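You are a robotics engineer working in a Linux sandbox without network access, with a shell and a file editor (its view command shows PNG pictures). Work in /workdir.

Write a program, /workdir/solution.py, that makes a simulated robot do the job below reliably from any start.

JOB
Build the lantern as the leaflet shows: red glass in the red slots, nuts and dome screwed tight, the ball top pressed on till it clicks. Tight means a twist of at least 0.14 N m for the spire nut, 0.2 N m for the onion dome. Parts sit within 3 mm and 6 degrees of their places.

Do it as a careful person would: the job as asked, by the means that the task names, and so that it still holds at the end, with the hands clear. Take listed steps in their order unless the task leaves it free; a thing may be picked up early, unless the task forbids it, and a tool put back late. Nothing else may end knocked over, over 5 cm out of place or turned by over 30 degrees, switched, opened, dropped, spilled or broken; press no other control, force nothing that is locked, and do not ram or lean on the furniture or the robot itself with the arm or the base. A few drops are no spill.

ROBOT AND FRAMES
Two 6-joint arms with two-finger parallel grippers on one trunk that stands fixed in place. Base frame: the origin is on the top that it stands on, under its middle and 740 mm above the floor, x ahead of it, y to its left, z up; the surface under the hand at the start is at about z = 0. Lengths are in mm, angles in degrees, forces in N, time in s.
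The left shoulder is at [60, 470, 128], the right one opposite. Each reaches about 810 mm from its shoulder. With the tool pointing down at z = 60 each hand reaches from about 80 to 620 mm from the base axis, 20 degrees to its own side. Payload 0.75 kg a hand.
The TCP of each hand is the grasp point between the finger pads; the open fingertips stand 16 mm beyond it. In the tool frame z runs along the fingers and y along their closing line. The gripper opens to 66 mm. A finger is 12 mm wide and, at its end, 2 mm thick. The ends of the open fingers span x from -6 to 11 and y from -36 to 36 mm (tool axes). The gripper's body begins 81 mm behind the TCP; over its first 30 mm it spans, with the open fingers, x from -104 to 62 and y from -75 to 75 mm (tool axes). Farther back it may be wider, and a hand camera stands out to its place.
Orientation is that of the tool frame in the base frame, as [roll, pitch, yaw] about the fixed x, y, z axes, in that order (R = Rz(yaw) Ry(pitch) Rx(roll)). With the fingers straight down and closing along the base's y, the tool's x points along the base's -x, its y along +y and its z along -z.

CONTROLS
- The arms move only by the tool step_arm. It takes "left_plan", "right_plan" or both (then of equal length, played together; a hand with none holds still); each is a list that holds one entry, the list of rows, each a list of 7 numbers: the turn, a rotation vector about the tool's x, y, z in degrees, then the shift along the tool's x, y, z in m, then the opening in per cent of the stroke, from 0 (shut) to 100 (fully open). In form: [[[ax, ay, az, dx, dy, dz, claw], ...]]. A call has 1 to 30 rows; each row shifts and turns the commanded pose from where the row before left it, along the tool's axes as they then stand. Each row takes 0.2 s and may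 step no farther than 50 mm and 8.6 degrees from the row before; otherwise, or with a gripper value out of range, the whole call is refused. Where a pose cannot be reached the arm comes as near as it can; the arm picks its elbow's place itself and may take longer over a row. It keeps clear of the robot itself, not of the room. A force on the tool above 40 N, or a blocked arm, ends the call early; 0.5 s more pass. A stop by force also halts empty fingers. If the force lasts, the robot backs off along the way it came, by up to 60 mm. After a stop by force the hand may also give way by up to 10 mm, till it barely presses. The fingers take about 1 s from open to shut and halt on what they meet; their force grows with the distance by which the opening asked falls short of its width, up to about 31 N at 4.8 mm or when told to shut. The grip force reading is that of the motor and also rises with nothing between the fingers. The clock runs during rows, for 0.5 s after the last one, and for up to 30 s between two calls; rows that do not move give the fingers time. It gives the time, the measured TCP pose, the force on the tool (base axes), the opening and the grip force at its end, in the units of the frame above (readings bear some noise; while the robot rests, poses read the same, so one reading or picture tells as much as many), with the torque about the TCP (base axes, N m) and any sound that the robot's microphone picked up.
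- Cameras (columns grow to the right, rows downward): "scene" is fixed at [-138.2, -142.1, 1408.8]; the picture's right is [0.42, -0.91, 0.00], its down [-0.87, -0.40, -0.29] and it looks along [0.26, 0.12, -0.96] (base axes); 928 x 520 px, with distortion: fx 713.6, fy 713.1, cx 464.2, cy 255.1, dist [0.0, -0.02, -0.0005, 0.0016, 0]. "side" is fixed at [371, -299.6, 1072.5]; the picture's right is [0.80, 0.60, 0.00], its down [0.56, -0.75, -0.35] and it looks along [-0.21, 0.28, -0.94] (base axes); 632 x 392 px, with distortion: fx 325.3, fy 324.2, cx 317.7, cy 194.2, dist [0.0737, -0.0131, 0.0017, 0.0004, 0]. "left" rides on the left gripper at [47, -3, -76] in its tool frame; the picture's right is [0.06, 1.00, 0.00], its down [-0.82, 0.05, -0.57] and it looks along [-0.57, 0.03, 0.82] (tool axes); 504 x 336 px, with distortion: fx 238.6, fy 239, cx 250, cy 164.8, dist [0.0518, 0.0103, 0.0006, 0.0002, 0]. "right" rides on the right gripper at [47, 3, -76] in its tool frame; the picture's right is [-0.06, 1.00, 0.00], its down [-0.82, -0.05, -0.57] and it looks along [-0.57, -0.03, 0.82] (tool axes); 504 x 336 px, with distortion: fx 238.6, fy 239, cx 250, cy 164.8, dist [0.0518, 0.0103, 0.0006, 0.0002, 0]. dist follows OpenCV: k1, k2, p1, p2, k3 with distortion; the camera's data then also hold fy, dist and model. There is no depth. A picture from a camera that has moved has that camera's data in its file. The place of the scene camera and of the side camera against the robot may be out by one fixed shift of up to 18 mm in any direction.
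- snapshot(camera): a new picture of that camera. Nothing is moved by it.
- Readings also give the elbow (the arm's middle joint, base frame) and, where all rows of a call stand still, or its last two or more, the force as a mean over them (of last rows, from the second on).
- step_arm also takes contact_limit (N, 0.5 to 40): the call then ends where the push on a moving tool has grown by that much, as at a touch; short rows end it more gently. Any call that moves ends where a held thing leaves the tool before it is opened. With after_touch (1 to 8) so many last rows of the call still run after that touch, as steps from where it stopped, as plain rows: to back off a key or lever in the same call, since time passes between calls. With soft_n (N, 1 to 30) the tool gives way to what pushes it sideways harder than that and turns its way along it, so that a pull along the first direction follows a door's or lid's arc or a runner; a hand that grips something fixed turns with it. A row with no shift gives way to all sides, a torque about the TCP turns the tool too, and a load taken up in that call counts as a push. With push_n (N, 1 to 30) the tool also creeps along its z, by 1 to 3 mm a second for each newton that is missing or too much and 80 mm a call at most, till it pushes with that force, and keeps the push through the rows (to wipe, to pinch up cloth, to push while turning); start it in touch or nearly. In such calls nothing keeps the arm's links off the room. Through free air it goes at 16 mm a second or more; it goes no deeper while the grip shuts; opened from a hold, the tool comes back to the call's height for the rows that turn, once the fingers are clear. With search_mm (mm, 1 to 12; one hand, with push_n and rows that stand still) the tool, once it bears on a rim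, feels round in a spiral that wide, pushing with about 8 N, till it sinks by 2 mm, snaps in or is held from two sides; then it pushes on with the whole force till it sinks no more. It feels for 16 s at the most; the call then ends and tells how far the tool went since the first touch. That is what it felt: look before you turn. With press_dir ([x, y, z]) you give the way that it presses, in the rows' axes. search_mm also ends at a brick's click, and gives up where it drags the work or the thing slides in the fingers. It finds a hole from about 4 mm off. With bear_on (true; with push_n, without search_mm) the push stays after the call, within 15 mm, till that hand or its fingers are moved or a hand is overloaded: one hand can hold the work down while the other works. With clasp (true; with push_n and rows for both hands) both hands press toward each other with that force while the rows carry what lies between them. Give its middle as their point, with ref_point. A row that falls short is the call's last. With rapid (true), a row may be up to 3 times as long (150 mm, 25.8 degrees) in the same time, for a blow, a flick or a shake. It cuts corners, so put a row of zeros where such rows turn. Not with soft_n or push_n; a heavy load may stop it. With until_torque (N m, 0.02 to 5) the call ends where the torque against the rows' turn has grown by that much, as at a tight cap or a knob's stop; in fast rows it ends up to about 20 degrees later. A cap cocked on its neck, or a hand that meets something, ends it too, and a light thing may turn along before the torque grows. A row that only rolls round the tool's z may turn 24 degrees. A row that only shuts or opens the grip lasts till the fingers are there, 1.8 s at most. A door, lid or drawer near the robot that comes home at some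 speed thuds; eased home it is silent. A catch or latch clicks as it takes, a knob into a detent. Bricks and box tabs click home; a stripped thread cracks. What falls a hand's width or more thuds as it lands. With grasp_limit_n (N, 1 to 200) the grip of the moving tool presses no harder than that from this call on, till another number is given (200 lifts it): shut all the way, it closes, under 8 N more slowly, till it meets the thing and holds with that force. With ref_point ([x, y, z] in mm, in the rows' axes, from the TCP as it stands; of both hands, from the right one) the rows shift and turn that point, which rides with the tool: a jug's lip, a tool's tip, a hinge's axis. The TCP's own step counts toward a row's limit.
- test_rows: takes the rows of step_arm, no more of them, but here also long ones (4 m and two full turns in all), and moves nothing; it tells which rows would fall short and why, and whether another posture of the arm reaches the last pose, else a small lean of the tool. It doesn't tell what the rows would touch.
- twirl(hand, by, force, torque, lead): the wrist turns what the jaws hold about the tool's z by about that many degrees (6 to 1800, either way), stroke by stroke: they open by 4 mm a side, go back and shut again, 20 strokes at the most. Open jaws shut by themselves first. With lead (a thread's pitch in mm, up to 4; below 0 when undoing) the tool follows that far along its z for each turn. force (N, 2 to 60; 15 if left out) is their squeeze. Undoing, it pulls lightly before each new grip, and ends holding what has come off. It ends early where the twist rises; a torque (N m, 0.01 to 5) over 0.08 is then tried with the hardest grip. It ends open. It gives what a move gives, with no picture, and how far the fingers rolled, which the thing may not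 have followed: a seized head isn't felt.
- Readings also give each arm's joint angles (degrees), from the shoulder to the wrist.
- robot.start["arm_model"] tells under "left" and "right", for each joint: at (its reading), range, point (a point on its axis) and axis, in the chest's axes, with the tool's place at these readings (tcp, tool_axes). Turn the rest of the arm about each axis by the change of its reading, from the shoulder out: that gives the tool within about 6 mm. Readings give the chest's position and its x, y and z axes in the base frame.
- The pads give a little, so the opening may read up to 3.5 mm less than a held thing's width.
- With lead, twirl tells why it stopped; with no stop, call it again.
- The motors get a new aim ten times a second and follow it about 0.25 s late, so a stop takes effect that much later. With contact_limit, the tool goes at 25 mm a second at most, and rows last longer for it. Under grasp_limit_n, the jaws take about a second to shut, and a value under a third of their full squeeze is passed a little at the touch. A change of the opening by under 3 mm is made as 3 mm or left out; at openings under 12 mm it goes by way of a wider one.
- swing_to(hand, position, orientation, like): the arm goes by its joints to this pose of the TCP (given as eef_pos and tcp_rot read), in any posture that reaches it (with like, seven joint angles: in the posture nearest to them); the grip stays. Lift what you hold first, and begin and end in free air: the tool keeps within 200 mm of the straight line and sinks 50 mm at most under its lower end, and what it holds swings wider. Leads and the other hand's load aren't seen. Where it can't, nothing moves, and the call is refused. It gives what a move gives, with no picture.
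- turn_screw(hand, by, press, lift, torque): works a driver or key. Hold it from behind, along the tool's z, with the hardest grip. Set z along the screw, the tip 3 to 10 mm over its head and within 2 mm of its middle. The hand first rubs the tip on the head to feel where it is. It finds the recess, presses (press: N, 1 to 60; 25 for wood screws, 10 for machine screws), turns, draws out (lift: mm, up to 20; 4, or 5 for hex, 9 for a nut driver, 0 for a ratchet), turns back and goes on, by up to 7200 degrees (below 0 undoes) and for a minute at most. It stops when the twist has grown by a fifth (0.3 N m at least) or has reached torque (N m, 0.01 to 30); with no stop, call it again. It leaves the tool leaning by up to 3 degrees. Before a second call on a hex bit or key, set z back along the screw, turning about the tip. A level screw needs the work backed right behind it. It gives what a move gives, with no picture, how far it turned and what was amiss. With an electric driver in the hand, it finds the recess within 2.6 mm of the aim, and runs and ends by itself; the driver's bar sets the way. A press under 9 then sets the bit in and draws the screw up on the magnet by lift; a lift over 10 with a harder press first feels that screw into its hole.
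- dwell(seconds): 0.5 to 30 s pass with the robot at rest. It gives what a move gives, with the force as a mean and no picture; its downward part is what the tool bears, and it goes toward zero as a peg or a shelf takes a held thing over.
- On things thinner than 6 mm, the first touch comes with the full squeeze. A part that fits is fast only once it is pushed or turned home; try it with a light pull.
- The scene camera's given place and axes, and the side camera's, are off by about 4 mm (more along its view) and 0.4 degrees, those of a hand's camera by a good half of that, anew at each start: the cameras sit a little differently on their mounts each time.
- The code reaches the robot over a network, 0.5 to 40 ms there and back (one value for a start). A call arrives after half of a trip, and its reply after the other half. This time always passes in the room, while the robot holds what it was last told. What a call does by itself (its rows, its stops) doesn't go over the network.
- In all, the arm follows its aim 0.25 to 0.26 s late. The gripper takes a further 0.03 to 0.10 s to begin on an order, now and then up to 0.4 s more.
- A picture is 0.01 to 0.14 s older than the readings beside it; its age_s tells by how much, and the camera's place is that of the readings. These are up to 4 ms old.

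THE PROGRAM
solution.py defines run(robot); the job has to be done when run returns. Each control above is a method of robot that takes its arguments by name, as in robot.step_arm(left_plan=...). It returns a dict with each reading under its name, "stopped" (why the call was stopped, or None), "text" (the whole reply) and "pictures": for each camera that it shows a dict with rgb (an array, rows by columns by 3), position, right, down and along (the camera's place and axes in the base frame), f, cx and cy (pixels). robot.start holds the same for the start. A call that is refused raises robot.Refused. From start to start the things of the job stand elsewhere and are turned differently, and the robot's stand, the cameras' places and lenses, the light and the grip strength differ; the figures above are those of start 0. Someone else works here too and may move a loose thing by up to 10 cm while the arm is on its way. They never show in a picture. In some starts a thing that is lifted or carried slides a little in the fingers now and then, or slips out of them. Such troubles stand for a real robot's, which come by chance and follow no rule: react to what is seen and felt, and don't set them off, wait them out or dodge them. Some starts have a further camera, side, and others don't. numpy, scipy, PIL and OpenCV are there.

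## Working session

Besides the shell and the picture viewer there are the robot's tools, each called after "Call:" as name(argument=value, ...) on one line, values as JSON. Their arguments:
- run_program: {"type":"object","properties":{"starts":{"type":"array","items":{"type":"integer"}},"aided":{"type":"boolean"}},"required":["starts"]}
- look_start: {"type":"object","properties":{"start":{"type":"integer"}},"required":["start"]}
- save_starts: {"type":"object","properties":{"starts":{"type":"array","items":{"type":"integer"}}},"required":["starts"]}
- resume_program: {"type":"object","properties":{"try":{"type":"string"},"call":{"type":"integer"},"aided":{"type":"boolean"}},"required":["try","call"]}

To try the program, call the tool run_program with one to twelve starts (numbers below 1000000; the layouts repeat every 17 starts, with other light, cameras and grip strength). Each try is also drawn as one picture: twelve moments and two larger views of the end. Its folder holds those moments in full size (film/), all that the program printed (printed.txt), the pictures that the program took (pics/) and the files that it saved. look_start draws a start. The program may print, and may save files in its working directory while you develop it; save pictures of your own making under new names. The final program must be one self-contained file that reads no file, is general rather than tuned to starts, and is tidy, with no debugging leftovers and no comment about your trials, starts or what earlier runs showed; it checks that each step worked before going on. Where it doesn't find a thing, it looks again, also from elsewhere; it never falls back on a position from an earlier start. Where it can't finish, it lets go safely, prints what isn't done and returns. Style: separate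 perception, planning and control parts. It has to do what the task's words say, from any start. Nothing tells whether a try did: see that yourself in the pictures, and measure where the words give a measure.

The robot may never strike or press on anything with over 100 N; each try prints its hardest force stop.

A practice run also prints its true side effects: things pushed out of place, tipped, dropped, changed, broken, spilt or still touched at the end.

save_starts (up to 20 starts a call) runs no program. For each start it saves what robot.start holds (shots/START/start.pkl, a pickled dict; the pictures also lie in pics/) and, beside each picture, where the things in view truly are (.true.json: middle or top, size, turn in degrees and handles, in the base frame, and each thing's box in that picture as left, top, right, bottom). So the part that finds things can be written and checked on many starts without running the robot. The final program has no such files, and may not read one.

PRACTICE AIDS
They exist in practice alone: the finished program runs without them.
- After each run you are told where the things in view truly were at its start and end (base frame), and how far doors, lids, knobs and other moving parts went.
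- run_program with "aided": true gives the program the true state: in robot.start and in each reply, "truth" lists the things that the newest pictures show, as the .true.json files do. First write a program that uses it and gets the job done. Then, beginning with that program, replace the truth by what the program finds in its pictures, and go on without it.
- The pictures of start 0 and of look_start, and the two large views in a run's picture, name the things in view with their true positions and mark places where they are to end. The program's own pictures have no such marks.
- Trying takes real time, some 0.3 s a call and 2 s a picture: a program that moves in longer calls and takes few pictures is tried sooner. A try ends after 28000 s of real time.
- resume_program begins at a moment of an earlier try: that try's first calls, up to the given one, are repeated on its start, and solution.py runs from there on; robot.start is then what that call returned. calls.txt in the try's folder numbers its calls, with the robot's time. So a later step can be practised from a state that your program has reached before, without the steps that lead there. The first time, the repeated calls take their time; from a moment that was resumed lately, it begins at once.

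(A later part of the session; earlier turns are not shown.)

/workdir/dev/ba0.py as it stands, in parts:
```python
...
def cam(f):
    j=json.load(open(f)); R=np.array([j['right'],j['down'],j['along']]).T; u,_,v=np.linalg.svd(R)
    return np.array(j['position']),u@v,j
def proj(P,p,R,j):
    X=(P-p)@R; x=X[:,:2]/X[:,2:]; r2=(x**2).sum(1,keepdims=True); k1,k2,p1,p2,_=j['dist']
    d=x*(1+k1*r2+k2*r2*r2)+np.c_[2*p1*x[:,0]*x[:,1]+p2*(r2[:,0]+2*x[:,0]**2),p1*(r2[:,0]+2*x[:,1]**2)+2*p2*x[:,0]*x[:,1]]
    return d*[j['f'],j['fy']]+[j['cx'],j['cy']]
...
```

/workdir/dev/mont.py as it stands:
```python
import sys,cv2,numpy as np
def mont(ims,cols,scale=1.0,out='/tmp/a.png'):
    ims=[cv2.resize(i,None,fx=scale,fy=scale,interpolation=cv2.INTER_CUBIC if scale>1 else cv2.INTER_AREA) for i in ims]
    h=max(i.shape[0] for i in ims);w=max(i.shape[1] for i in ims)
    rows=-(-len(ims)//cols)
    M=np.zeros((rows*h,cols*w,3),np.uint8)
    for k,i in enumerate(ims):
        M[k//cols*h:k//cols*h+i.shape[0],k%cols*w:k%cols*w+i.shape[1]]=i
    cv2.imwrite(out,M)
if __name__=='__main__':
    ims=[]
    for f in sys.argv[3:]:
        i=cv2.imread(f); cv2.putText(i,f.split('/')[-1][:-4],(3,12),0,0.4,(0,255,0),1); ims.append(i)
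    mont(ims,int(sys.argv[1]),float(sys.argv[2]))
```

```bash
cd /workdir/dev; cat > top.py <<'EOF'
from ba0 import *
from mont import mont
ims=[]
xs=np.arange(850,-150,-2.5); ys=np.arange(750,-750,-2.5)
Y,X=np.meshgrid(ys,xs); P=np.c_[X.ravel(),Y.ravel(),0*X.ravel()]
for s in [0,2,3,5,6,8,10,11,16]:
    p,R,j=cam(f'../shots/{s}/pics/000_scene.json'); uv=proj(P,p,R,j).astype(np.float32).reshape(*X.shape,2)
    im=cv2.remap(cv2.imread(f'../shots/{s}/pics/000_scene.png'),uv[...,0],uv[...,1],cv2.INTER_LINEAR)
    for x in range(0,900,200): cv2.line(im,(0,int((850-x)/2.5)),(600,int((850-x)/2.5)),(0,255,0),1)
    for y in range(-600,700,200): cv2.line(im,(int((750-y)/2.5),0),(int((750-y)/2.5),400),(0,255,0),1)
    cv2.putText(im,str(s),(5,20),0,.7,(0,255,255),2); ims.append(im)
mont(ims,3)
EOF
python3 top.py
```

```text
(no output)
```

View /tmp/a.png

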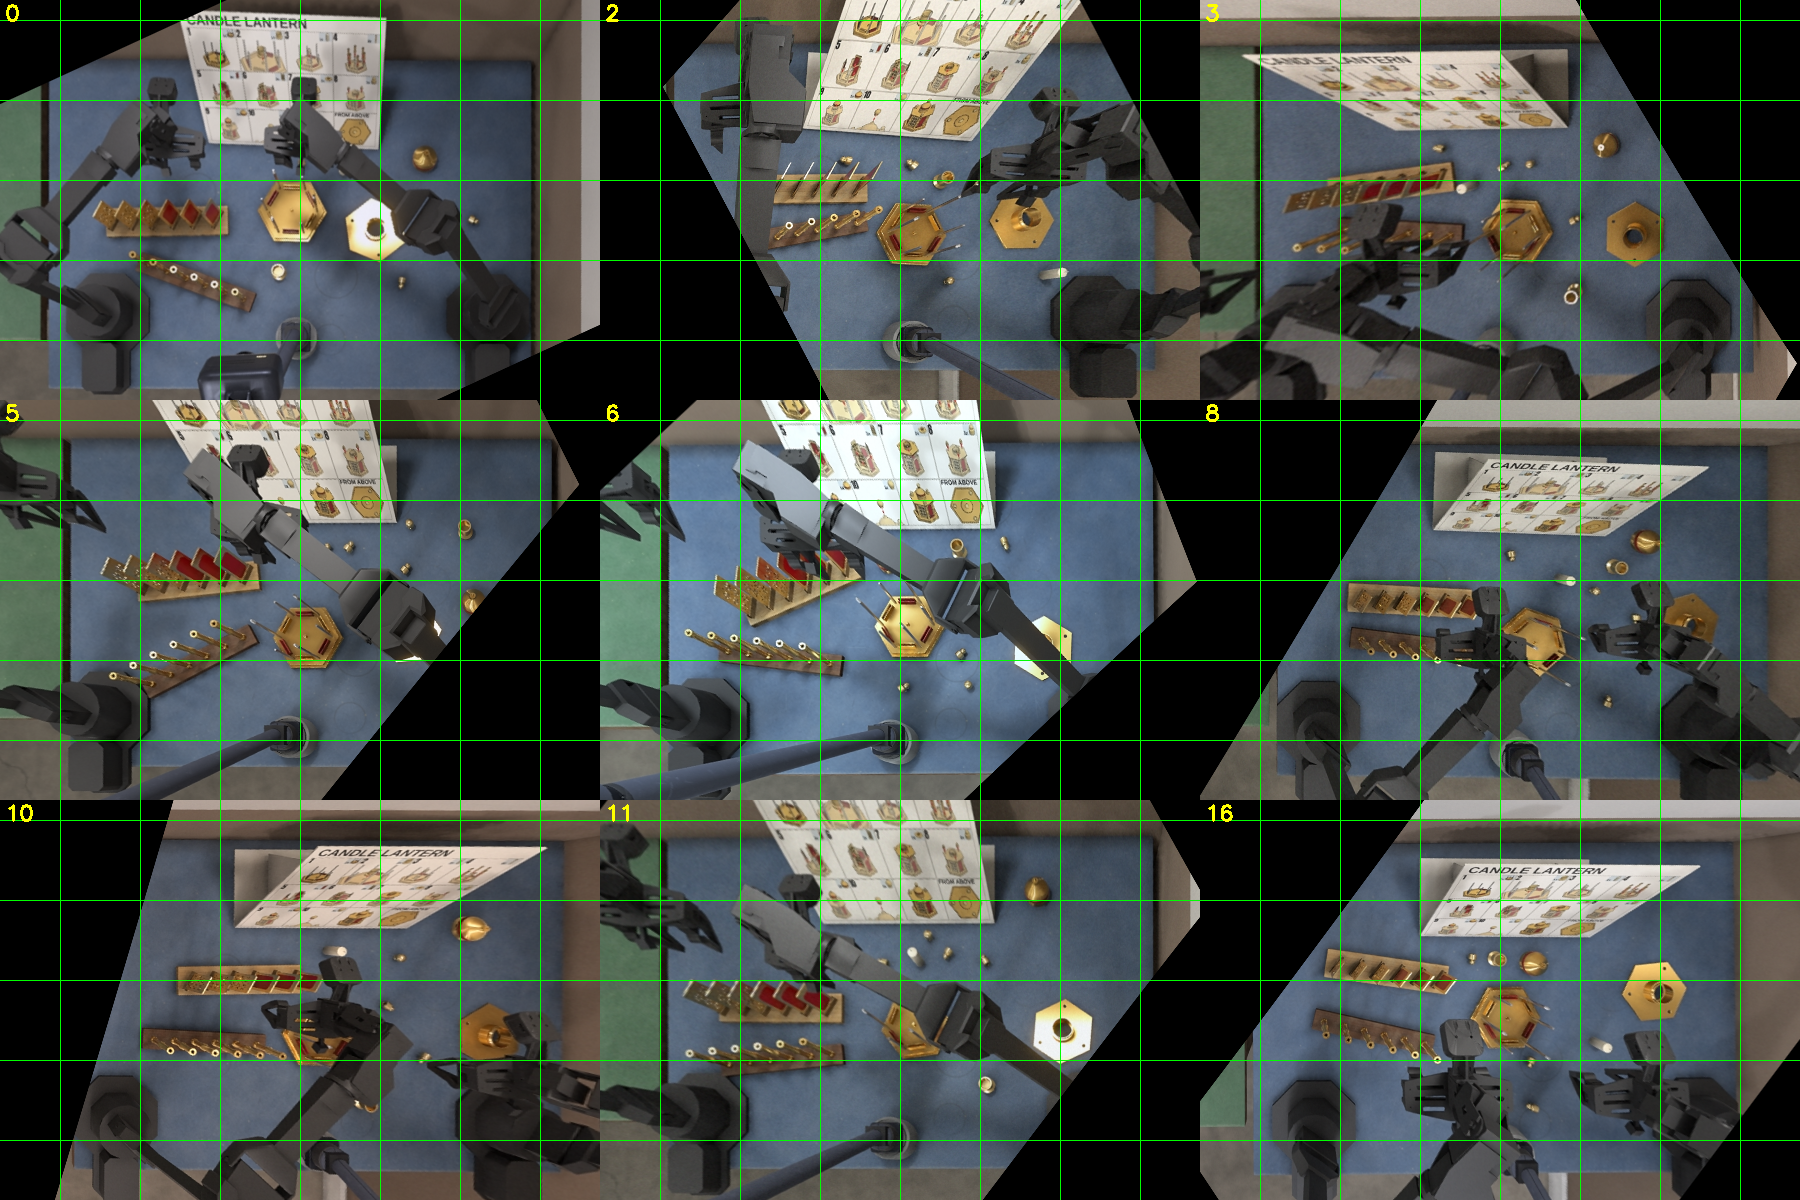

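```bash
mkdir -p /workdir/src; cd /workdir; cat > dev/kin0.py <<'EOF'
import numpy as np, pickle, cv2
from scipy.spatial.transform import Rotation as Rot
def Rz(a): c,s=np.cos(np.radians(a)),np.sin(np.radians(a)); return np.array([[c,-s,0],[s,c,0],[0,0,1.]])
def Ry(a): c,s=np.cos(np.radians(a)),np.sin(np.radians(a)); return np.array([[c,0,s],[0,1,0],[-s,0,c]])
def rpy(v): return Rot.from_euler('xyz', v, degrees=True).as_matrix()
L1,L2,L3,OFF=305.94,300.,199.7,11.31
SH={'left':np.array([60.2,470,128.2]),'right':np.array([60.2,-470,128.2])}
def fk(h,q):
    A=Rz(q[0]); F=A@Ry(q[1]+q[2]); R=F@Rz(q[3])@Ry(q[4])@Rz(q[5])
    return SH[h]+(A@Ry(q[1]+OFF))[:,2]*L1+F[:,2]*L2+R[:,2]*L3,R
def ik(h,p,R):
    d=p-L3*R[:,2]-SH[h]; psi=np.degrees(np.arctan2(d[1],d[0])); D=np.linalg.norm(d)
    if D>598: return None
    al=np.degrees(np.arctan2(np.hypot(d[0],d[1]),d[2]))
    q2=al-np.degrees(np.arccos((L1*L1+D*D-L2*L2)/(2*L1*D)))-OFF; f=al+np.degrees(np.arccos((L2*L2+D*D-L1*L1)/(2*L2*D)))
    a,b,c=Rot.from_matrix((Rz(psi)@Ry(f)).T@R).as_euler('ZYZ',degrees=True)
    if abs(a)>100: a,b,c=a-180*np.sign(a),-b,c-180*np.sign(c)
    return np.array([psi,q2,f-q2,a,b,c])
def jq(h,o):
    q=np.array(o[h+'_joint angles'])[[0,1,3,4,5,6]]; s=1 if h=='right' else -1
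    return q*[s,1,1,s,1,s]
def tool(head,tilt,roll): return Rz(head)@Ry(180-tilt)@Rz(roll)
EOF
cat dev/kin0.py > solution.py; cat >> solution.py <<'EOF'
LOG=[]
class A:
    def __init__(s, robot, h):
        s.r=robot; s.h=h; st=robot.start
        s.p=np.array(st[h+'_eef_pos']); s.R=rpy(st[h+'_tcp_rot']); s.g=100; s.q=ik(h,s.p,s.R)
    def goq(s,q,g=None,tag='',hold=0):
        if g is not None: s.g=g
        n=1
        while True:
            P=[fk(s.h,s.q+(q-s.q)*k/n) for k in range(1,n+1)]; P=[(s.p,s.R)]+P
            rows=[[*Rot.from_matrix(a[1].T@b[1]).as_rotvec(degrees=True),*(a[1].T@(b[0]-a[0])/1000),s.g] for a,b in zip(P,P[1:])]
            r=np.array(rows)
            if np.linalg.norm(r[:,:3],axis=1).max()<8.5 and np.linalg.norm(r[:,3:6],axis=1).max()<.04: break
            n+=1
        r=r.tolist()+[[0,0,0,0,0,0,s.g]]*hold
        for i in range(0,len(r),30): o=s.r.step_arm(**{s.h+'_plan':[r[i:i+30]]})
        s.p,s.R=P[-1]; s.o=o; s.q=q.copy(); LOG.append(dict(kind='move',h=s.h,q=q.copy(),o=o,tag=tag))
        if o['stopped']: print(o['stopped'])
    def go(s,p,R,**k):
        q=ik(s.h,np.array(p,float),R)
        if q is None or abs(q[5])>172 or q[4]>120 or q[1]<-35: print('skip',s.h,p); return False
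        s.goq(q,**k); return True
    def head(s,p): return np.degrees(np.arctan2(p[1]-SH[s.h][1],p[0]-SH[s.h][0]))
    def snap(s,c=None,tag=''):
        o=s.r.snapshot(camera=c or s.h); o.pop('truth',0); LOG.append(dict(kind='pic',h=c or s.h,q=s.q,o=s.o,pic=o['pictures'][c or s.h],tag=tag))
def run(robot):
    R=A(robot,'right'); L=A(robot,'left')
    b=np.array([t['centre'] for t in robot.start['truth'] if t['name']=='lantern base'][0]); b[2]=0
    for a,s in ((R,-1),(L,1)):
        a.goq(np.array([0,-20,90,0,110,0.]))
    L.snap('scene','scene'); 
    if 'side' in robot.start['pictures']: L.snap('side','scene')
    print(robot.test_rows(left_plan=[[[0,0,0,0,0,0,100]]])['text'])
    rng=np.random.default_rng(1)
    for a,s in ((R,-1),(L,1)):
        a.goq(a.q,g=0)
        for p in ([480,s*370,200],[430,s*150,200],[200,s*170,200],[280,s*300,220]):
            if a.go(p,tool(a.head(p),-15,0)): a.snap(tag='scan')
        n=0
        while n<14:
            roll=rng.uniform(-165,165); tilt=rng.uniform(-15,35); z=rng.uniform(165,240)
            Rt=tool(a.head(b),tilt,roll); al=Rt@[-.57,0,.82]; cp=Rt@[47,0,-76]
            if al[2]>-.6: continue
            cam=b+[0,0,50]-al*(z+cp[2]-50)/-al[2]; p=cam-cp+np.r_[rng.normal(0,25,2),0]+Rt[:,0]*[1,1,0]*-40
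            q=ik(a.h,p,Rt)
            if q is None or abs(q[5])>170 or q[4]>120 or q[4]<20 or (p+Rt@[-104,0,-100])[0]>480 or abs(q[5]-a.q[5])>170: continue
            a.goq(q,g=100); a.snap(tag='base'); n+=1
        p=b+[-20,s*70,180]; a.go(p,tool(a.head(p),0,0)); q0=a.q.copy()
        for d in [.2,.4,.6,.8,1.2,1.6,2,1.6,1.2,.8,.4,0,-.4,-.8,-1.2,-1.6,-1.2,-.8,-.4,0,.4,.8]:
            a.goq(q0+d*np.array([1,1,-1,1,1,1]),tag='step')
            if d in(2,-1.6,0): a.snap(tag='base')
        a.goq(np.array([0,-20,90,0,110,0.]))
    pickle.dump(LOG,open('log.pkl','wb'))
EOF
python3 -c "
exec(open('dev/kin0.py').read())
for s in (0,3):
  d=pickle.load(open(f'shots/{s}/start.pkl','rb'))
  for h in SH: print(ik(h,np.array(d[h+'_eef_pos']),rpy(d[h+'_tcp_rot'])).round(2),d['arm_model'][h]['at'])
print(fk('left',[0,-20,90,0,110,0.])[0])
for s in range(17):
  d=pickle.load(open(f'shots/{s}/start.pkl','rb')); print(d['left_eef_pos'],d['right_eef_pos'],end=' | ')
"
```

```text
[-3.965e+01  3.350e+00  8.805e+01  7.000e-02  8.931e+01 -3.954e+01] [39.59, 3.47, 0.0, 87.85, -0.02, 89.44, 39.46]
[ 5.5860e+01  3.9030e+01  3.3130e+01 -9.0000e-02  1.0851e+02  5.5730e+01] [55.83, 39.29, 0.0, 32.65, -0.06, 108.77, 55.68]
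[-3.837e+01 -1.300e+00  8.197e+01  7.000e-02  9.989e+01 -3.826e+01] [38.34, -1.21, 0.0, 81.79, -0.04, 99.98, 38.2]
[5.5640e+01 3.7900e+01 3.5410e+01 2.0000e-02 1.0754e+02 5.5540e+01] [55.6, 38.02, 0.0, 35.21, 0.04, 107.62, 55.49]
[295.88383381 470.         333.53393494]
[349.0, 231.0, 217.2] [351.6, -40.8, 215.7] | [376.8, 182.7, 216.6] [341.8, -92.5, 216.3] | [353.9, 444.7, 266.2] [289.2, -20.9, 214.5] | [332.6, 254.6, 278.4] [351.4, -44.0, 214.5] | [292.6, 200.5, 303.6] [282.1, -67.9, 271.1] | [378.6, 270.9, 249.9] [339.7, -99.7, 214.9] | [269.3, 230.7, 334.9] [290.2, 0.8, 215.6] | [295.7, 196.1, 280.0] [352.3, -37.4, 214.3] | [344.7, 237.7, 257.5] [346.0, -75.4, 215.1] | [285.6, 306.1, 337.3] [395.8, -470.8, 204.2] | [365.7, 203.5, 216.0] [279.6, -79.4, 256.3] | [338.7, 246.9, 245.0] [290.2, -9.3, 213.9] | [294.1, 197.6, 263.8] [334.2, -117.0, 249.6] | [319.8, 153.1, 285.6] [328.4, -131.9, 215.9] | [335.0, 250.7, 217.4] [282.3, -65.6, 269.3] | [363.1, 260.7, 217.0] [344.4, -82.0, 214.6] | [321.3, 268.4, 304.1] [288.3, -35.5, 246.4] | 
```

Call:
run_program(starts=[0,2,4], aided=true)

```text
start 0: the program ran to its end; ended at 134 s after 131 calls; force stops 0; side effects: none; picture: runs/004_start0/film.png
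truly, at the start (base frame, mm): lantern base middle [316.0, 15.0, 63.0], turned 88.0 degrees; candle socket middle [166.0, 47.0, 14.0], turned 5.0 degrees; short candle middle [419.0, -112.0, 29.0], turned 112.0 degrees; lantern column middle [184.0, 370.0, 60.0], turned -110.0 degrees; pierced brass panel middle [288.0, 449.0, 59.0], turned -29.0 degrees; lantern column middle [167.0, 323.0, 60.0], turned -110.0 degrees; red glass panel middle [292.0, 299.0, 59.0], turned -29.0 degrees; lantern column middle [150.0, 276.0, 60.0], turned -110.0 degrees; pierced brass panel middle [290.0, 399.0, 59.0], turned -29.0 degrees; lantern column middle [133.0, 229.0, 60.0], turned -110.0 degrees; red glass panel middle [293.0, 249.0, 59.0], turned -29.0 degrees; lantern column middle [116.0, 182.0, 60.0], turned -110.0 degrees; pierced brass panel middle [291.0, 349.0, 59.0], turned -29.0 degrees; lantern column middle [99.0, 135.0, 60.0], turned -110.0 degrees; red glass panel middle [294.0, 199.0, 59.0], turned -29.0 degrees; lantern roof middle [272.0, -191.0, 14.0], turned -112.0 degrees
truly, at the end (base frame, mm): lantern base middle [316.0, 15.0, 63.0], turned 88.0 degrees; candle socket middle [166.0, 47.0, 14.0], turned 5.0 degrees; short candle middle [419.0, -112.0, 29.0], turned 112.0 degrees; lantern column middle [184.0, 370.0, 60.0], turned -110.0 degrees; pierced brass panel middle [288.0, 449.0, 59.0], turned -29.0 degrees; lantern column middle [167.0, 323.0, 60.0], turned -110.0 degrees; red glass panel middle [292.0, 299.0, 59.0], turned -29.0 degrees; lantern column middle [150.0, 276.0, 60.0], turned -110.0 degrees; pierced brass panel middle [290.0, 399.0, 59.0], turned -29.0 degrees; lantern column middle [133.0, 229.0, 60.0], turned -110.0 degrees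; red glass panel middle [293.0, 249.0, 59.0], turned -29.0 degrees; lantern column middle [116.0, 182.0, 60.0], turned -110.0 degrees; pierced brass panel middle [291.0, 349.0, 59.0], turned -29.0 degrees; lantern column middle [99.0, 135.0, 60.0], turned -110.0 degrees; red glass panel middle [294.0, 199.0, 59.0], turned -29.0 degrees; lantern roof middle [272.0, -191.0, 14.0], turned -112.0 degrees
every row is in reach
skip right [430, -150, 200]
skip left [430, 150, 200]

start 2: the program ran to its end; ended at 142 s after 131 calls; force stops 0; side effects: none; picture: runs/004_start2/film.png
truly, at the start (base frame, mm): lantern base middle [266.0, -19.0, 63.0], turned -93.0 degrees; candle socket middle [398.0, -93.0, 14.0], turned 98.0 degrees; short candle middle [165.0, -350.0, 29.0], turned -128.0 degrees; lantern column middle [248.0, 364.0, 60.0], turned -80.0 degrees; pierced brass panel middle [377.0, 369.0, 59.0], turned -29.0 degrees; lantern column middle [257.0, 314.0, 60.0], turned -80.0 degrees; red glass panel middle [379.0, 219.0, 59.0], turned -29.0 degrees; lantern column middle [266.0, 265.0, 60.0], turned -80.0 degrees; pierced brass panel middle [377.0, 319.0, 59.0], turned -29.0 degrees; lantern column middle [275.0, 216.0, 60.0], turned -80.0 degrees; red glass panel middle [379.0, 169.0, 59.0], turned -29.0 degrees; lantern column middle [284.0, 167.0, 60.0], turned -80.0 degrees; pierced brass panel middle [378.0, 269.0, 59.0], turned -29.0 degrees; lantern column middle [293.0, 118.0, 60.0], turned -80.0 degrees; red glass panel middle [380.0, 119.0, 59.0], turned -29.0 degrees; lantern roof middle [301.0, -295.0, 14.0], turned -89.0 degrees
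truly, at the end (base frame, mm): lantern base middle [266.0, -19.0, 63.0], turned -93.0 degrees; candle socket middle [398.0, -93.0, 14.0], turned 98.0 degrees; short candle middle [165.0, -350.0, 29.0], turned -128.0 degrees; lantern column middle [248.0, 364.0, 60.0], turned -80.0 degrees; pierced brass panel middle [377.0, 369.0, 59.0], turned -29.0 degrees; lantern column middle [257.0, 314.0, 60.0], turned -80.0 degrees; red glass panel middle [379.0, 219.0, 59.0], turned -29.0 degrees; lantern column middle [266.0, 265.0, 60.0], turned -80.0 degrees; pierced brass panel middle [377.0, 319.0, 59.0], turned -29.0 degrees; lantern column middle [275.0, 216.0, 60.0], turned -80.0 degrees; red glass panel middle [379.0, 169.0, 59.0], turned -29.0 degrees; lantern column middle [284.0, 167.0, 60.0], turned -80.0 degrees; pierced brass panel middle [378.0, 269.0, 59.0], turned -29.0 degrees; lantern column middle [293.0, 118.0, 60.0], turned -80.0 degrees; red glass panel middle [380.0, 119.0, 59.0], turned -29.0 degrees; lantern roof middle [301.0, -295.0, 14.0], turned -89.0 degrees
every row is in reach
skip right [430, -150, 200]
skip left [430, 150, 200]

start 4: the program ran to its end; ended at 139 s after 131 calls; force stops 0; side effects: none; picture: runs/004_start4/film.png
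truly, at the start (base frame, mm): lantern base middle [287.0, -30.0, 63.0], turned -90.0 degrees; candle socket middle [410.0, -54.0, 14.0], turned -37.0 degrees; short candle middle [470.0, -367.0, 29.0], turned 70.0 degrees; lantern column middle [255.0, 371.0, 60.0], turned -87.0 degrees; pierced brass panel middle [448.0, 321.0, 59.0], turned -29.0 degrees; lantern column middle [257.0, 321.0, 60.0], turned -87.0 degrees; red glass panel middle [451.0, 171.0, 59.0], turned -29.0 degrees; lantern column middle [260.0, 271.0, 60.0], turned -87.0 degrees; pierced brass panel middle [449.0, 271.0, 59.0], turned -29.0 degrees; lantern column middle [263.0, 221.0, 60.0], turned -87.0 degrees; red glass panel middle [453.0, 121.0, 59.0], turned -29.0 degrees; lantern column middle [265.0, 171.0, 60.0], turned -87.0 degrees; pierced brass panel middle [450.0, 221.0, 59.0], turned -29.0 degrees; lantern column middle [268.0, 121.0, 60.0], turned -87.0 degrees; red glass panel middle [454.0, 71.0, 59.0], turned -29.0 degrees; lantern roof middle [278.0, -294.0, 14.0], turned 57.0 degrees
truly, at the end (base frame, mm): lantern base middle [287.0, -30.0, 63.0], turned -90.0 degrees; candle socket middle [410.0, -54.0, 14.0], turned -37.0 degrees; short candle middle [470.0, -367.0, 29.0], turned 70.0 degrees; lantern column middle [255.0, 371.0, 60.0], turned -87.0 degrees; pierced brass panel middle [448.0, 321.0, 59.0], turned -29.0 degrees; lantern column middle [257.0, 321.0, 60.0], turned -87.0 degrees; red glass panel middle [451.0, 171.0, 59.0], turned -29.0 degrees; lantern column middle [260.0, 271.0, 60.0], turned -87.0 degrees; pierced brass panel middle [449.0, 271.0, 59.0], turned -29.0 degrees; lantern column middle [263.0, 221.0, 60.0], turned -87.0 degrees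; red glass panel middle [453.0, 121.0, 59.0], turned -29.0 degrees; lantern column middle [265.0, 171.0, 60.0], turned -87.0 degrees; pierced brass panel middle [450.0, 221.0, 59.0], turned -29.0 degrees; lantern column middle [268.0, 121.0, 60.0], turned -87.0 degrees; red glass panel middle [454.0, 71.0, 59.0], turned -29.0 degrees; lantern roof middle [278.0, -294.0, 14.0], turned 57.0 degrees
every row is in reach
skip right [430, -150, 200]
skip left [430, 150, 200]
```

```bash
ls /workdir/runs
```

```text
002_start0
003_start0
004_start0
004_start2
004_start4
```

```bash
cd /workdir/dev; cat > an1.py <<'EOF'
from kin0 import *
import kin0
np.set_printoptions(linewidth=200,suppress=True,precision=2)
from scipy.optimize import least_squares
D=[]
for s in (0,2,4):
    L=pickle.load(open(f'../runs/004_start{s}/log.pkl','rb'))
    D+= [(s,e) for e in L if e['kind']=='move']
# link fit
def res(x):
    kin0.L1,kin0.L2,kin0.L3,kin0.OFF=x[:4]; kin0.SH={'left':np.array([x[4],x[5],x[6]]),'right':np.array([x[4],-x[5],x[6]])}
    return np.concatenate([kin0.fk(e['h'],jq(e['h'],e['o']))[0]-e['o'][e['h']+'_eef_pos'] for s,e in D])
r=least_squares(res,[305.94,300,199.7,11.31,60,470,128.2]); print(r.x,r.fun.std())
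res([305.94,300,199.7,11.31,60.2,470,128.2])
for S,H in((0,'right'),(4,'left')):
  prev=None
  for s,e in D:
    if s!=S or e['h']!=H: continue
    h=e['h'];q=jq(h,e['o'])
    if prev is not None and (S==0 or e['tag']=='step'): print(e['tag'][:1],(e['q']-prev).round(1),'q',q[1:3].round(0),'err',(q-e['q']).round(2))
    prev=e['q']
EOF
python3 an1.py
```

```text
[305.94 299.88 199.69  11.25  60.03 469.96 127.95] 0.2463914439864573
 [0. 0. 0. 0. 0. 0.] q [-20.  91.] err [-1.9  0.3  0.7  1.1 -0.4 -1.3]
 [ 13.4  45.6 -29.5  -0.   -1.1   0. ] q [24. 62.] err [-0.5  -1.44  1.8   1.   -0.36 -0.6 ]
 [ 51.6 -21.   30.5   0.   -9.5  -0. ] q [ 6. 91.] err [-0.51  1.25 -0.39 -0.1  -0.07 -0.2 ]
 [-27.3 -10.3   8.4  -0.    1.9   0. ] q [-5. 99.] err [ 0.18  0.84 -0.32  0.2  -0.33 -0.1 ]
 [ 27.6  14.  -12.1  -2.2 -49.9 162.6] q [ 7. 88.] err [ 0.19 -1.14  0.77 -0.22  0.29 -0.12]
 [  6.8   9.7 -21.4  -0.5  29.3 -61.3] q [17. 66.] err [ 0.19 -0.86  0.34 -0.4  -0.07  0.4 ]
 [  -9.5   22.6  -34.4    2.8   39.1 -114.3] q [39. 33.] err [ 0.2  -1.34  1.14 -0.4  -0.59  0.47]
 [-15.1 -37.7  63.9   7.9 -64.  -83.9] q [ 4. 95.] err [-0.01  1.37 -0.63 -0.21  0.42 -0.05]
 [  2.8   8.1 -13.5  -2.1   6.  -32.9] q [10. 83.] err [-0.31 -1.33  0.99  0.22 -0.39 -0.2 ]
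 [ 4.5 -0.4  7.4 -3.9  4.  96.2] q [10. 89.] err [-0.2  -0.8  -0.35 -0.02 -0.   -0.6 ]
 [ 16.3  -0.8  -4.4  -7.3  -9.3 152.1] q [10. 86.] err [ 0.18  0.03  0.9  -0.37  0.14  0.14]
 [ -17.1   21.9  -39.1    5.4   45.2 -167.9] q [31. 47.] err [ 0.23 -1.09  1.02 -0.22 -0.5   0.2 ]
 [ -1.4 -38.4  57.2   3.7 -38.9  -0.8] q [ -6. 103.] err [-0.22  0.85 -0.28 -0.05  0.37 -0.33]
 [  6.   24.  -33.5  -3.5  24.4   5.7] q [16. 71.] err [-0.21 -1.36  1.43  0.03 -0.73 -0.58]
 [ 11.6  16.9 -20.5  -3.4 -11.4 164.8] q [33. 49.] err [-0.05 -0.75  0.37 -0.15  0.49 -0.26]
 [  3.2 -27.   38.5  -1.9 -12.9 -11.6] q [ 9. 87.] err [-0.08  1.53 -0.66 -0.33  0.5   0.45]
 [ -0.8  21.4 -27.9   2.9  17.8  -9.5] q [27. 61.] err [ 0.35 -1.18  1.11 -0.82 -0.55  0.31]
 [ -20.3   -7.3    1.     1.5   20.7 -144.7] q [23. 61.] err [ 0.25  1.38  0.29 -0.21 -0.32  0.41]
 [  7.9   2.8   4.8   0.6 -10.9  45.3] q [23. 65.] err [-0.1  -1.01 -0.27 -0.2   0.28 -0.5 ]
s [ 0.2  0.2 -0.2  0.2  0.2  0.2] q [23. 65.] err [ 0.   -1.11  0.03 -0.4  -0.12 -0.3 ]
s [ 0.2  0.2 -0.2  0.2  0.2  0.2] q [23. 65.] err [-0.1  -1.31  0.33 -0.3  -0.42 -0.4 ]
s [ 0.2  0.2 -0.2  0.2  0.2  0.2] q [24. 65.] err [ 0.   -0.71  0.33 -0.4   0.08 -0.4 ]
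s [ 0.2  0.2 -0.2  0.2  0.2  0.2] q [24. 65.] err [ 0.1  -0.91  0.33 -0.6  -0.02 -0.4 ]
s [ 0.4  0.4 -0.4  0.4  0.4  0.4] q [24. 65.] err [ 0.   -1.31  0.73 -0.3  -0.42  0.  ]
s [ 0.4  0.4 -0.4  0.4  0.4  0.4] q [24. 65.] err [ 0.   -1.31  1.03 -0.3  -0.52 -0.1 ]
s [ 0.4  0.4 -0.4  0.4  0.4  0.4] q [25. 64.] err [ 0.   -1.11  0.83 -0.4  -0.22 -0.1 ]
s [-0.4 -0.4  0.4 -0.4 -0.4 -0.4] q [25. 64.] err [ 0.3  -0.71  0.43 -0.1   0.18  0.2 ]
s [-0.4 -0.4  0.4 -0.4 -0.4 -0.4] q [25. 64.] err [ 0.2  -0.31  0.03 -0.1   0.28  0.2 ]
s [-0.4 -0.4  0.4 -0.4 -0.4 -0.4] q [25. 64.] err [ 0.2   0.09 -0.27 -0.1   0.38  0.2 ]
s [-0.4 -0.4  0.4 -0.4 -0.4 -0.4] q [25. 66.] err [ 0.1   0.49  0.53  0.   -0.22  0.2 ]
s [-0.4 -0.4  0.4 -0.4 -0.4 -0.4] q [25. 66.] err [ 0.3   0.89  0.13 -0.1   0.08  0.4 ]
s [-0.4 -0.4  0.4 -0.4 -0.4 -0.4] q [25. 66.] err [ 0.2   1.19  0.13  0.1  -0.12 -0.1 ]
s [-0.4 -0.4  0.4 -0.4 -0.4 -0.4] q [25. 66.] err [ 0.3   1.49  0.03 -0.2  -0.02  0.1 ]
s [-0.4 -0.4  0.4 -0.4 -0.4 -0.4] q [25. 66.] err [ 0.2   1.69 -0.27  0.2   0.28  0.1 ]
s [-0.4 -0.4  0.4 -0.4 -0.4 -0.4] q [24. 67.] err [ 0.    1.69 -0.37  0.2   0.28  0.  ]
s [ 0.4  0.4 -0.4  0.4  0.4  0.4] q [24. 67.] err [-0.2   1.29  0.03 -0.2  -0.12 -0.2 ]
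s [ 0.4  0.4 -0.4  0.4  0.4  0.4] q [24. 66.] err [-0.1   0.79 -0.07 -0.3   0.08 -0.2 ]
s [ 0.4  0.4 -0.4  0.4  0.4  0.4] q [24. 66.] err [-0.1   0.39 -0.07 -0.2   0.18 -0.3 ]
s [ 0.4  0.4 -0.4  0.4  0.4  0.4] q [24. 65.] err [ 0.   -0.01 -0.27 -0.5   0.28 -0.3 ]
s [ 0.4  0.4 -0.4  0.4  0.4  0.4] q [24. 65.] err [ 0.   -0.41 -0.17 -0.5   0.18 -0.3 ]
s [ 0.4  0.4 -0.4  0.4  0.4  0.4] q [24. 65.] err [-0.1  -0.71  0.23 -0.2  -0.02 -0.4 ]
 [-61.2 -44.9  25.3  -0.8  18.8  -0.8] q [-19.  90.] err [-1.5  1.  -0.1  1.2 -0.5 -1.3]
s [ 0.2  0.2 -0.2  0.2  0.2  0.2] q [24. 66.] err [-0.18 -0.17  0.17  0.3  -0.09  0.  ]
s [ 0.2  0.2 -0.2  0.2  0.2  0.2] q [24. 66.] err [-0.08 -0.37  0.37  0.1  -0.29  0.  ]
s [ 0.2  0.2 -0.2  0.2  0.2  0.2] q [25. 65.] err [-0.08 -0.07  0.07  0.1   0.11  0.  ]
s [ 0.2  0.2 -0.2  0.2  0.2  0.2] q [25. 65.] err [-0.08 -0.27  0.17 -0.   -0.09  0.  ]
s [ 0.4  0.4 -0.4  0.4  0.4  0.4] q [25. 64.] err [-0.18 -0.07  0.07  0.2   0.11 -0.1 ]
s [ 0.4  0.4 -0.4  0.4  0.4  0.4] q [26. 64.] err [-0.28 -0.07 -0.03  0.4   0.01 -0.2 ]
s [ 0.4  0.4 -0.4  0.4  0.4  0.4] q [26. 63.] err [-0.18  0.03 -0.13  0.3   0.11 -0.2 ]
s [-0.4 -0.4  0.4 -0.4 -0.4 -0.4] q [26. 63.] err [ 0.02  0.53 -0.53  0.7   0.31  0.  ]
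s [-0.4 -0.4  0.4 -0.4 -0.4 -0.4] q [26. 63.] err [ 0.12  0.93 -0.93  0.5   0.71  0.2 ]
s [-0.4 -0.4  0.4 -0.4 -0.4 -0.4] q [26. 64.] err [ 0.02  1.23 -1.23  0.6   0.91  0.1 ]
s [-0.4 -0.4  0.4 -0.4 -0.4 -0.4] q [26. 65.] err [ 0.02  1.63 -0.53  0.6   0.31  0.1 ]
s [-0.4 -0.4  0.4 -0.4 -0.4 -0.4] q [26. 65.] err [ 0.02  2.03 -0.73  0.7   0.51  0.2 ]
s [-0.4 -0.4  0.4 -0.4 -0.4 -0.4] q [26. 65.] err [ 0.02  2.03 -0.83  0.6   0.71  0.3 ]
s [-0.4 -0.4  0.4 -0.4 -0.4 -0.4] q [25. 66.] err [ 0.02  1.73 -0.33  0.6   0.21  0.3 ]
s [-0.4 -0.4  0.4 -0.4 -0.4 -0.4] q [25. 67.] err [ 0.12  1.73 -0.13  0.7  -0.09  0.4 ]
s [-0.4 -0.4  0.4 -0.4 -0.4 -0.4] q [24. 67.] err [ 0.12  1.53 -0.13  0.6   0.11  0.5 ]
s [ 0.4  0.4 -0.4  0.4  0.4  0.4] q [24. 67.] err [-0.08  1.13  0.27  0.2  -0.29  0.  ]
s [ 0.4  0.4 -0.4  0.4  0.4  0.4] q [24. 67.] err [-0.08  0.73  0.27  0.2   0.01 -0.1 ]
s [ 0.4  0.4 -0.4  0.4  0.4  0.4] q [24. 66.] err [-0.18  0.33  0.47  0.1  -0.19 -0.1 ]
s [ 0.4  0.4 -0.4  0.4  0.4  0.4] q [24. 66.] err [-0.28 -0.07  0.67  0.4  -0.39 -0.3 ]
s [ 0.4  0.4 -0.4  0.4  0.4  0.4] q [24. 66.] err [-0.18 -0.47  0.87  0.3  -0.59 -0.4 ]
s [ 0.4  0.4 -0.4  0.4  0.4  0.4] q [25. 65.] err [-0.18 -0.17  0.27  0.1  -0.09  0.2 ]
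```

```bash
cd /workdir/dev; cat >> kin0.py <<'EOF'
def jac(h,q):
    p,R=fk(h,q); J=np.zeros((6,6))
    for i in range(6):
        d=np.zeros(6); d[i]=1e-3; p2,R2=fk(h,q+d)
        J[:3,i]=(p2-p)/1e-3; J[3:,i]=Rot.from_matrix(R2@R.T).as_rotvec(degrees=True)/1e-3
    return J
EOF
cat > an2.py <<'EOF'
from kin0 import *
import matplotlib; 
EOF
python3 -c "import matplotlib" ; cat > an2.py <<'EOF'
from kin0 import *
from scipy.optimize import least_squares
np.set_printoptions(linewidth=200,suppress=True,precision=2)
for s in (0,2,4):
  L=pickle.load(open(f'../runs/004_start{s}/log.pkl','rb'))
  st=pickle.load(open(f'../shots/{s}/start.pkl','rb'))
  for h in SH:
    E=[e for e in L if e['kind']=='move' and e['h']==h]
    p0=np.array(st[h+'_eef_pos'])
    Q=np.array([jq(h,e['o']) for e in E]); T=[]
    for e,q in zip(E,Q):
        J=jac(h,q); T.append(J[:3].T@e['o'][h+'_force']*57.3/1000+J[3:].T@e['o'][h+'_wrist_torque'])
    T=np.array(T)
    G=np.c_[np.zeros(len(Q)),[fk(h,q)[0][:2]@[np.cos(np.radians(q[0])),np.sin(np.radians(q[0]))]-SH[h][:2]@[np.cos(np.radians(q[0])),np.sin(np.radians(q[0]))] for q in Q]]
    def res(x):
        dR=Rot.from_rotvec(x[3:6],degrees=True).as_matrix(); C=[]
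        for e in E:
            p,R=fk(h,e['q']); C.append(ik(h,p0+x[:3]+dR@(p-p0),dR@R))
        err=Q-np.array(C)
        return (err-T*x[6:12]-np.r_[0,x[12:14],0,x[14],0]).ravel()
    r=least_squares(res,np.zeros(15),loss='soft_l1',f_scale=.2)
    print(s,h,'off',r.x[:6],'deg/Nm',r.x[6:12],'sag',r.x[12:],'res',r.fun.reshape(-1,6).std(0),'Tmax',np.abs(T).max(0), st[h+'_tcp_rot'])
EOF
python3 an2.py
```

```text
0 left off [ 0.22 -0.21  5.36 -0.54 -0.79 -0.16] deg/Nm [ 0.41 -0.45  0.11  0.59 -0.08  3.8 ] sag [1.67 0.37 0.02] res [0.15 0.66 0.41 0.16 0.36 0.23] Tmax [0.8  3.49 7.24 0.49 5.79 0.09] [179.5, -0.5, 179.9]
0 right off [-0.53 -1.09  7.57  1.04 -0.78  0.1 ] deg/Nm [ 0.23 -0.18  0.07  0.43 -0.02  3.63] sag [ 0.97 -0.38  0.67] res [0.18 1.03 0.44 0.19 0.31 0.24] Tmax [0.77 2.98 6.36 0.38 5.17 0.14] [-179.4, -0.3, -179.9]
2 left off [ 0.15 -0.34  2.84 -0.22 -0.94 -0.23] deg/Nm [ 0.4  -0.62  0.09  0.52 -0.06  1.67] sag [ 1.68 -0.    0.36] res [0.25 0.72 0.4  0.16 0.33 0.29] Tmax [0.45 3.25 6.53 0.33 5.63 0.1 ] [179.8, -0.5, 180.0]
2 right off [ 0.11 -1.07  7.48  0.94 -0.58 -0.04] deg/Nm [ 0.16 -0.48  0.11  0.61 -0.08  2.53] sag [ 1.62 -0.2   0.29] res [0.15 0.63 0.46 0.16 0.42 0.26] Tmax [0.62 3.3  6.44 0.35 5.01 0.09] [-179.3, -0.4, -179.9]
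4 left off [-0.24  0.76  3.53 -0.48 -0.68 -0.07] deg/Nm [ 0.17 -0.47  0.1   0.61 -0.05  4.  ] sag [1.33 0.08 0.21] res [0.14 0.66 0.42 0.17 0.32 0.3 ] Tmax [0.86 3.96 6.54 0.38 4.98 0.1 ] [179.5, -0.4, 179.9]
4 right off [-1.18 -2.31  7.23  0.99 -0.65  0.1 ] deg/Nm [ 0.21 -0.55  0.09  0.37 -0.08  3.83] sag [ 1.83 -0.17  0.31] res [0.21 0.71 0.32 0.18 0.34 0.3 ] Tmax [0.96 2.7  6.42 0.37 5.13 0.09] [-179.5, -0.3, -180.0]Traceback (most recent call last):
  File "<string>", line 1, in <module>
    import matplotlib
ModuleNotFoundError: No module named 'matplotlib'
```

```bash
cd /workdir; python3 dev/mont.py 3 1.0 $(ls runs/004_start2/pics/*_right.png | sed -n '2,4p') $(ls runs/004_start4/pics/*_left.png | sed -n '2,4p')
```

```text
(no output)
```

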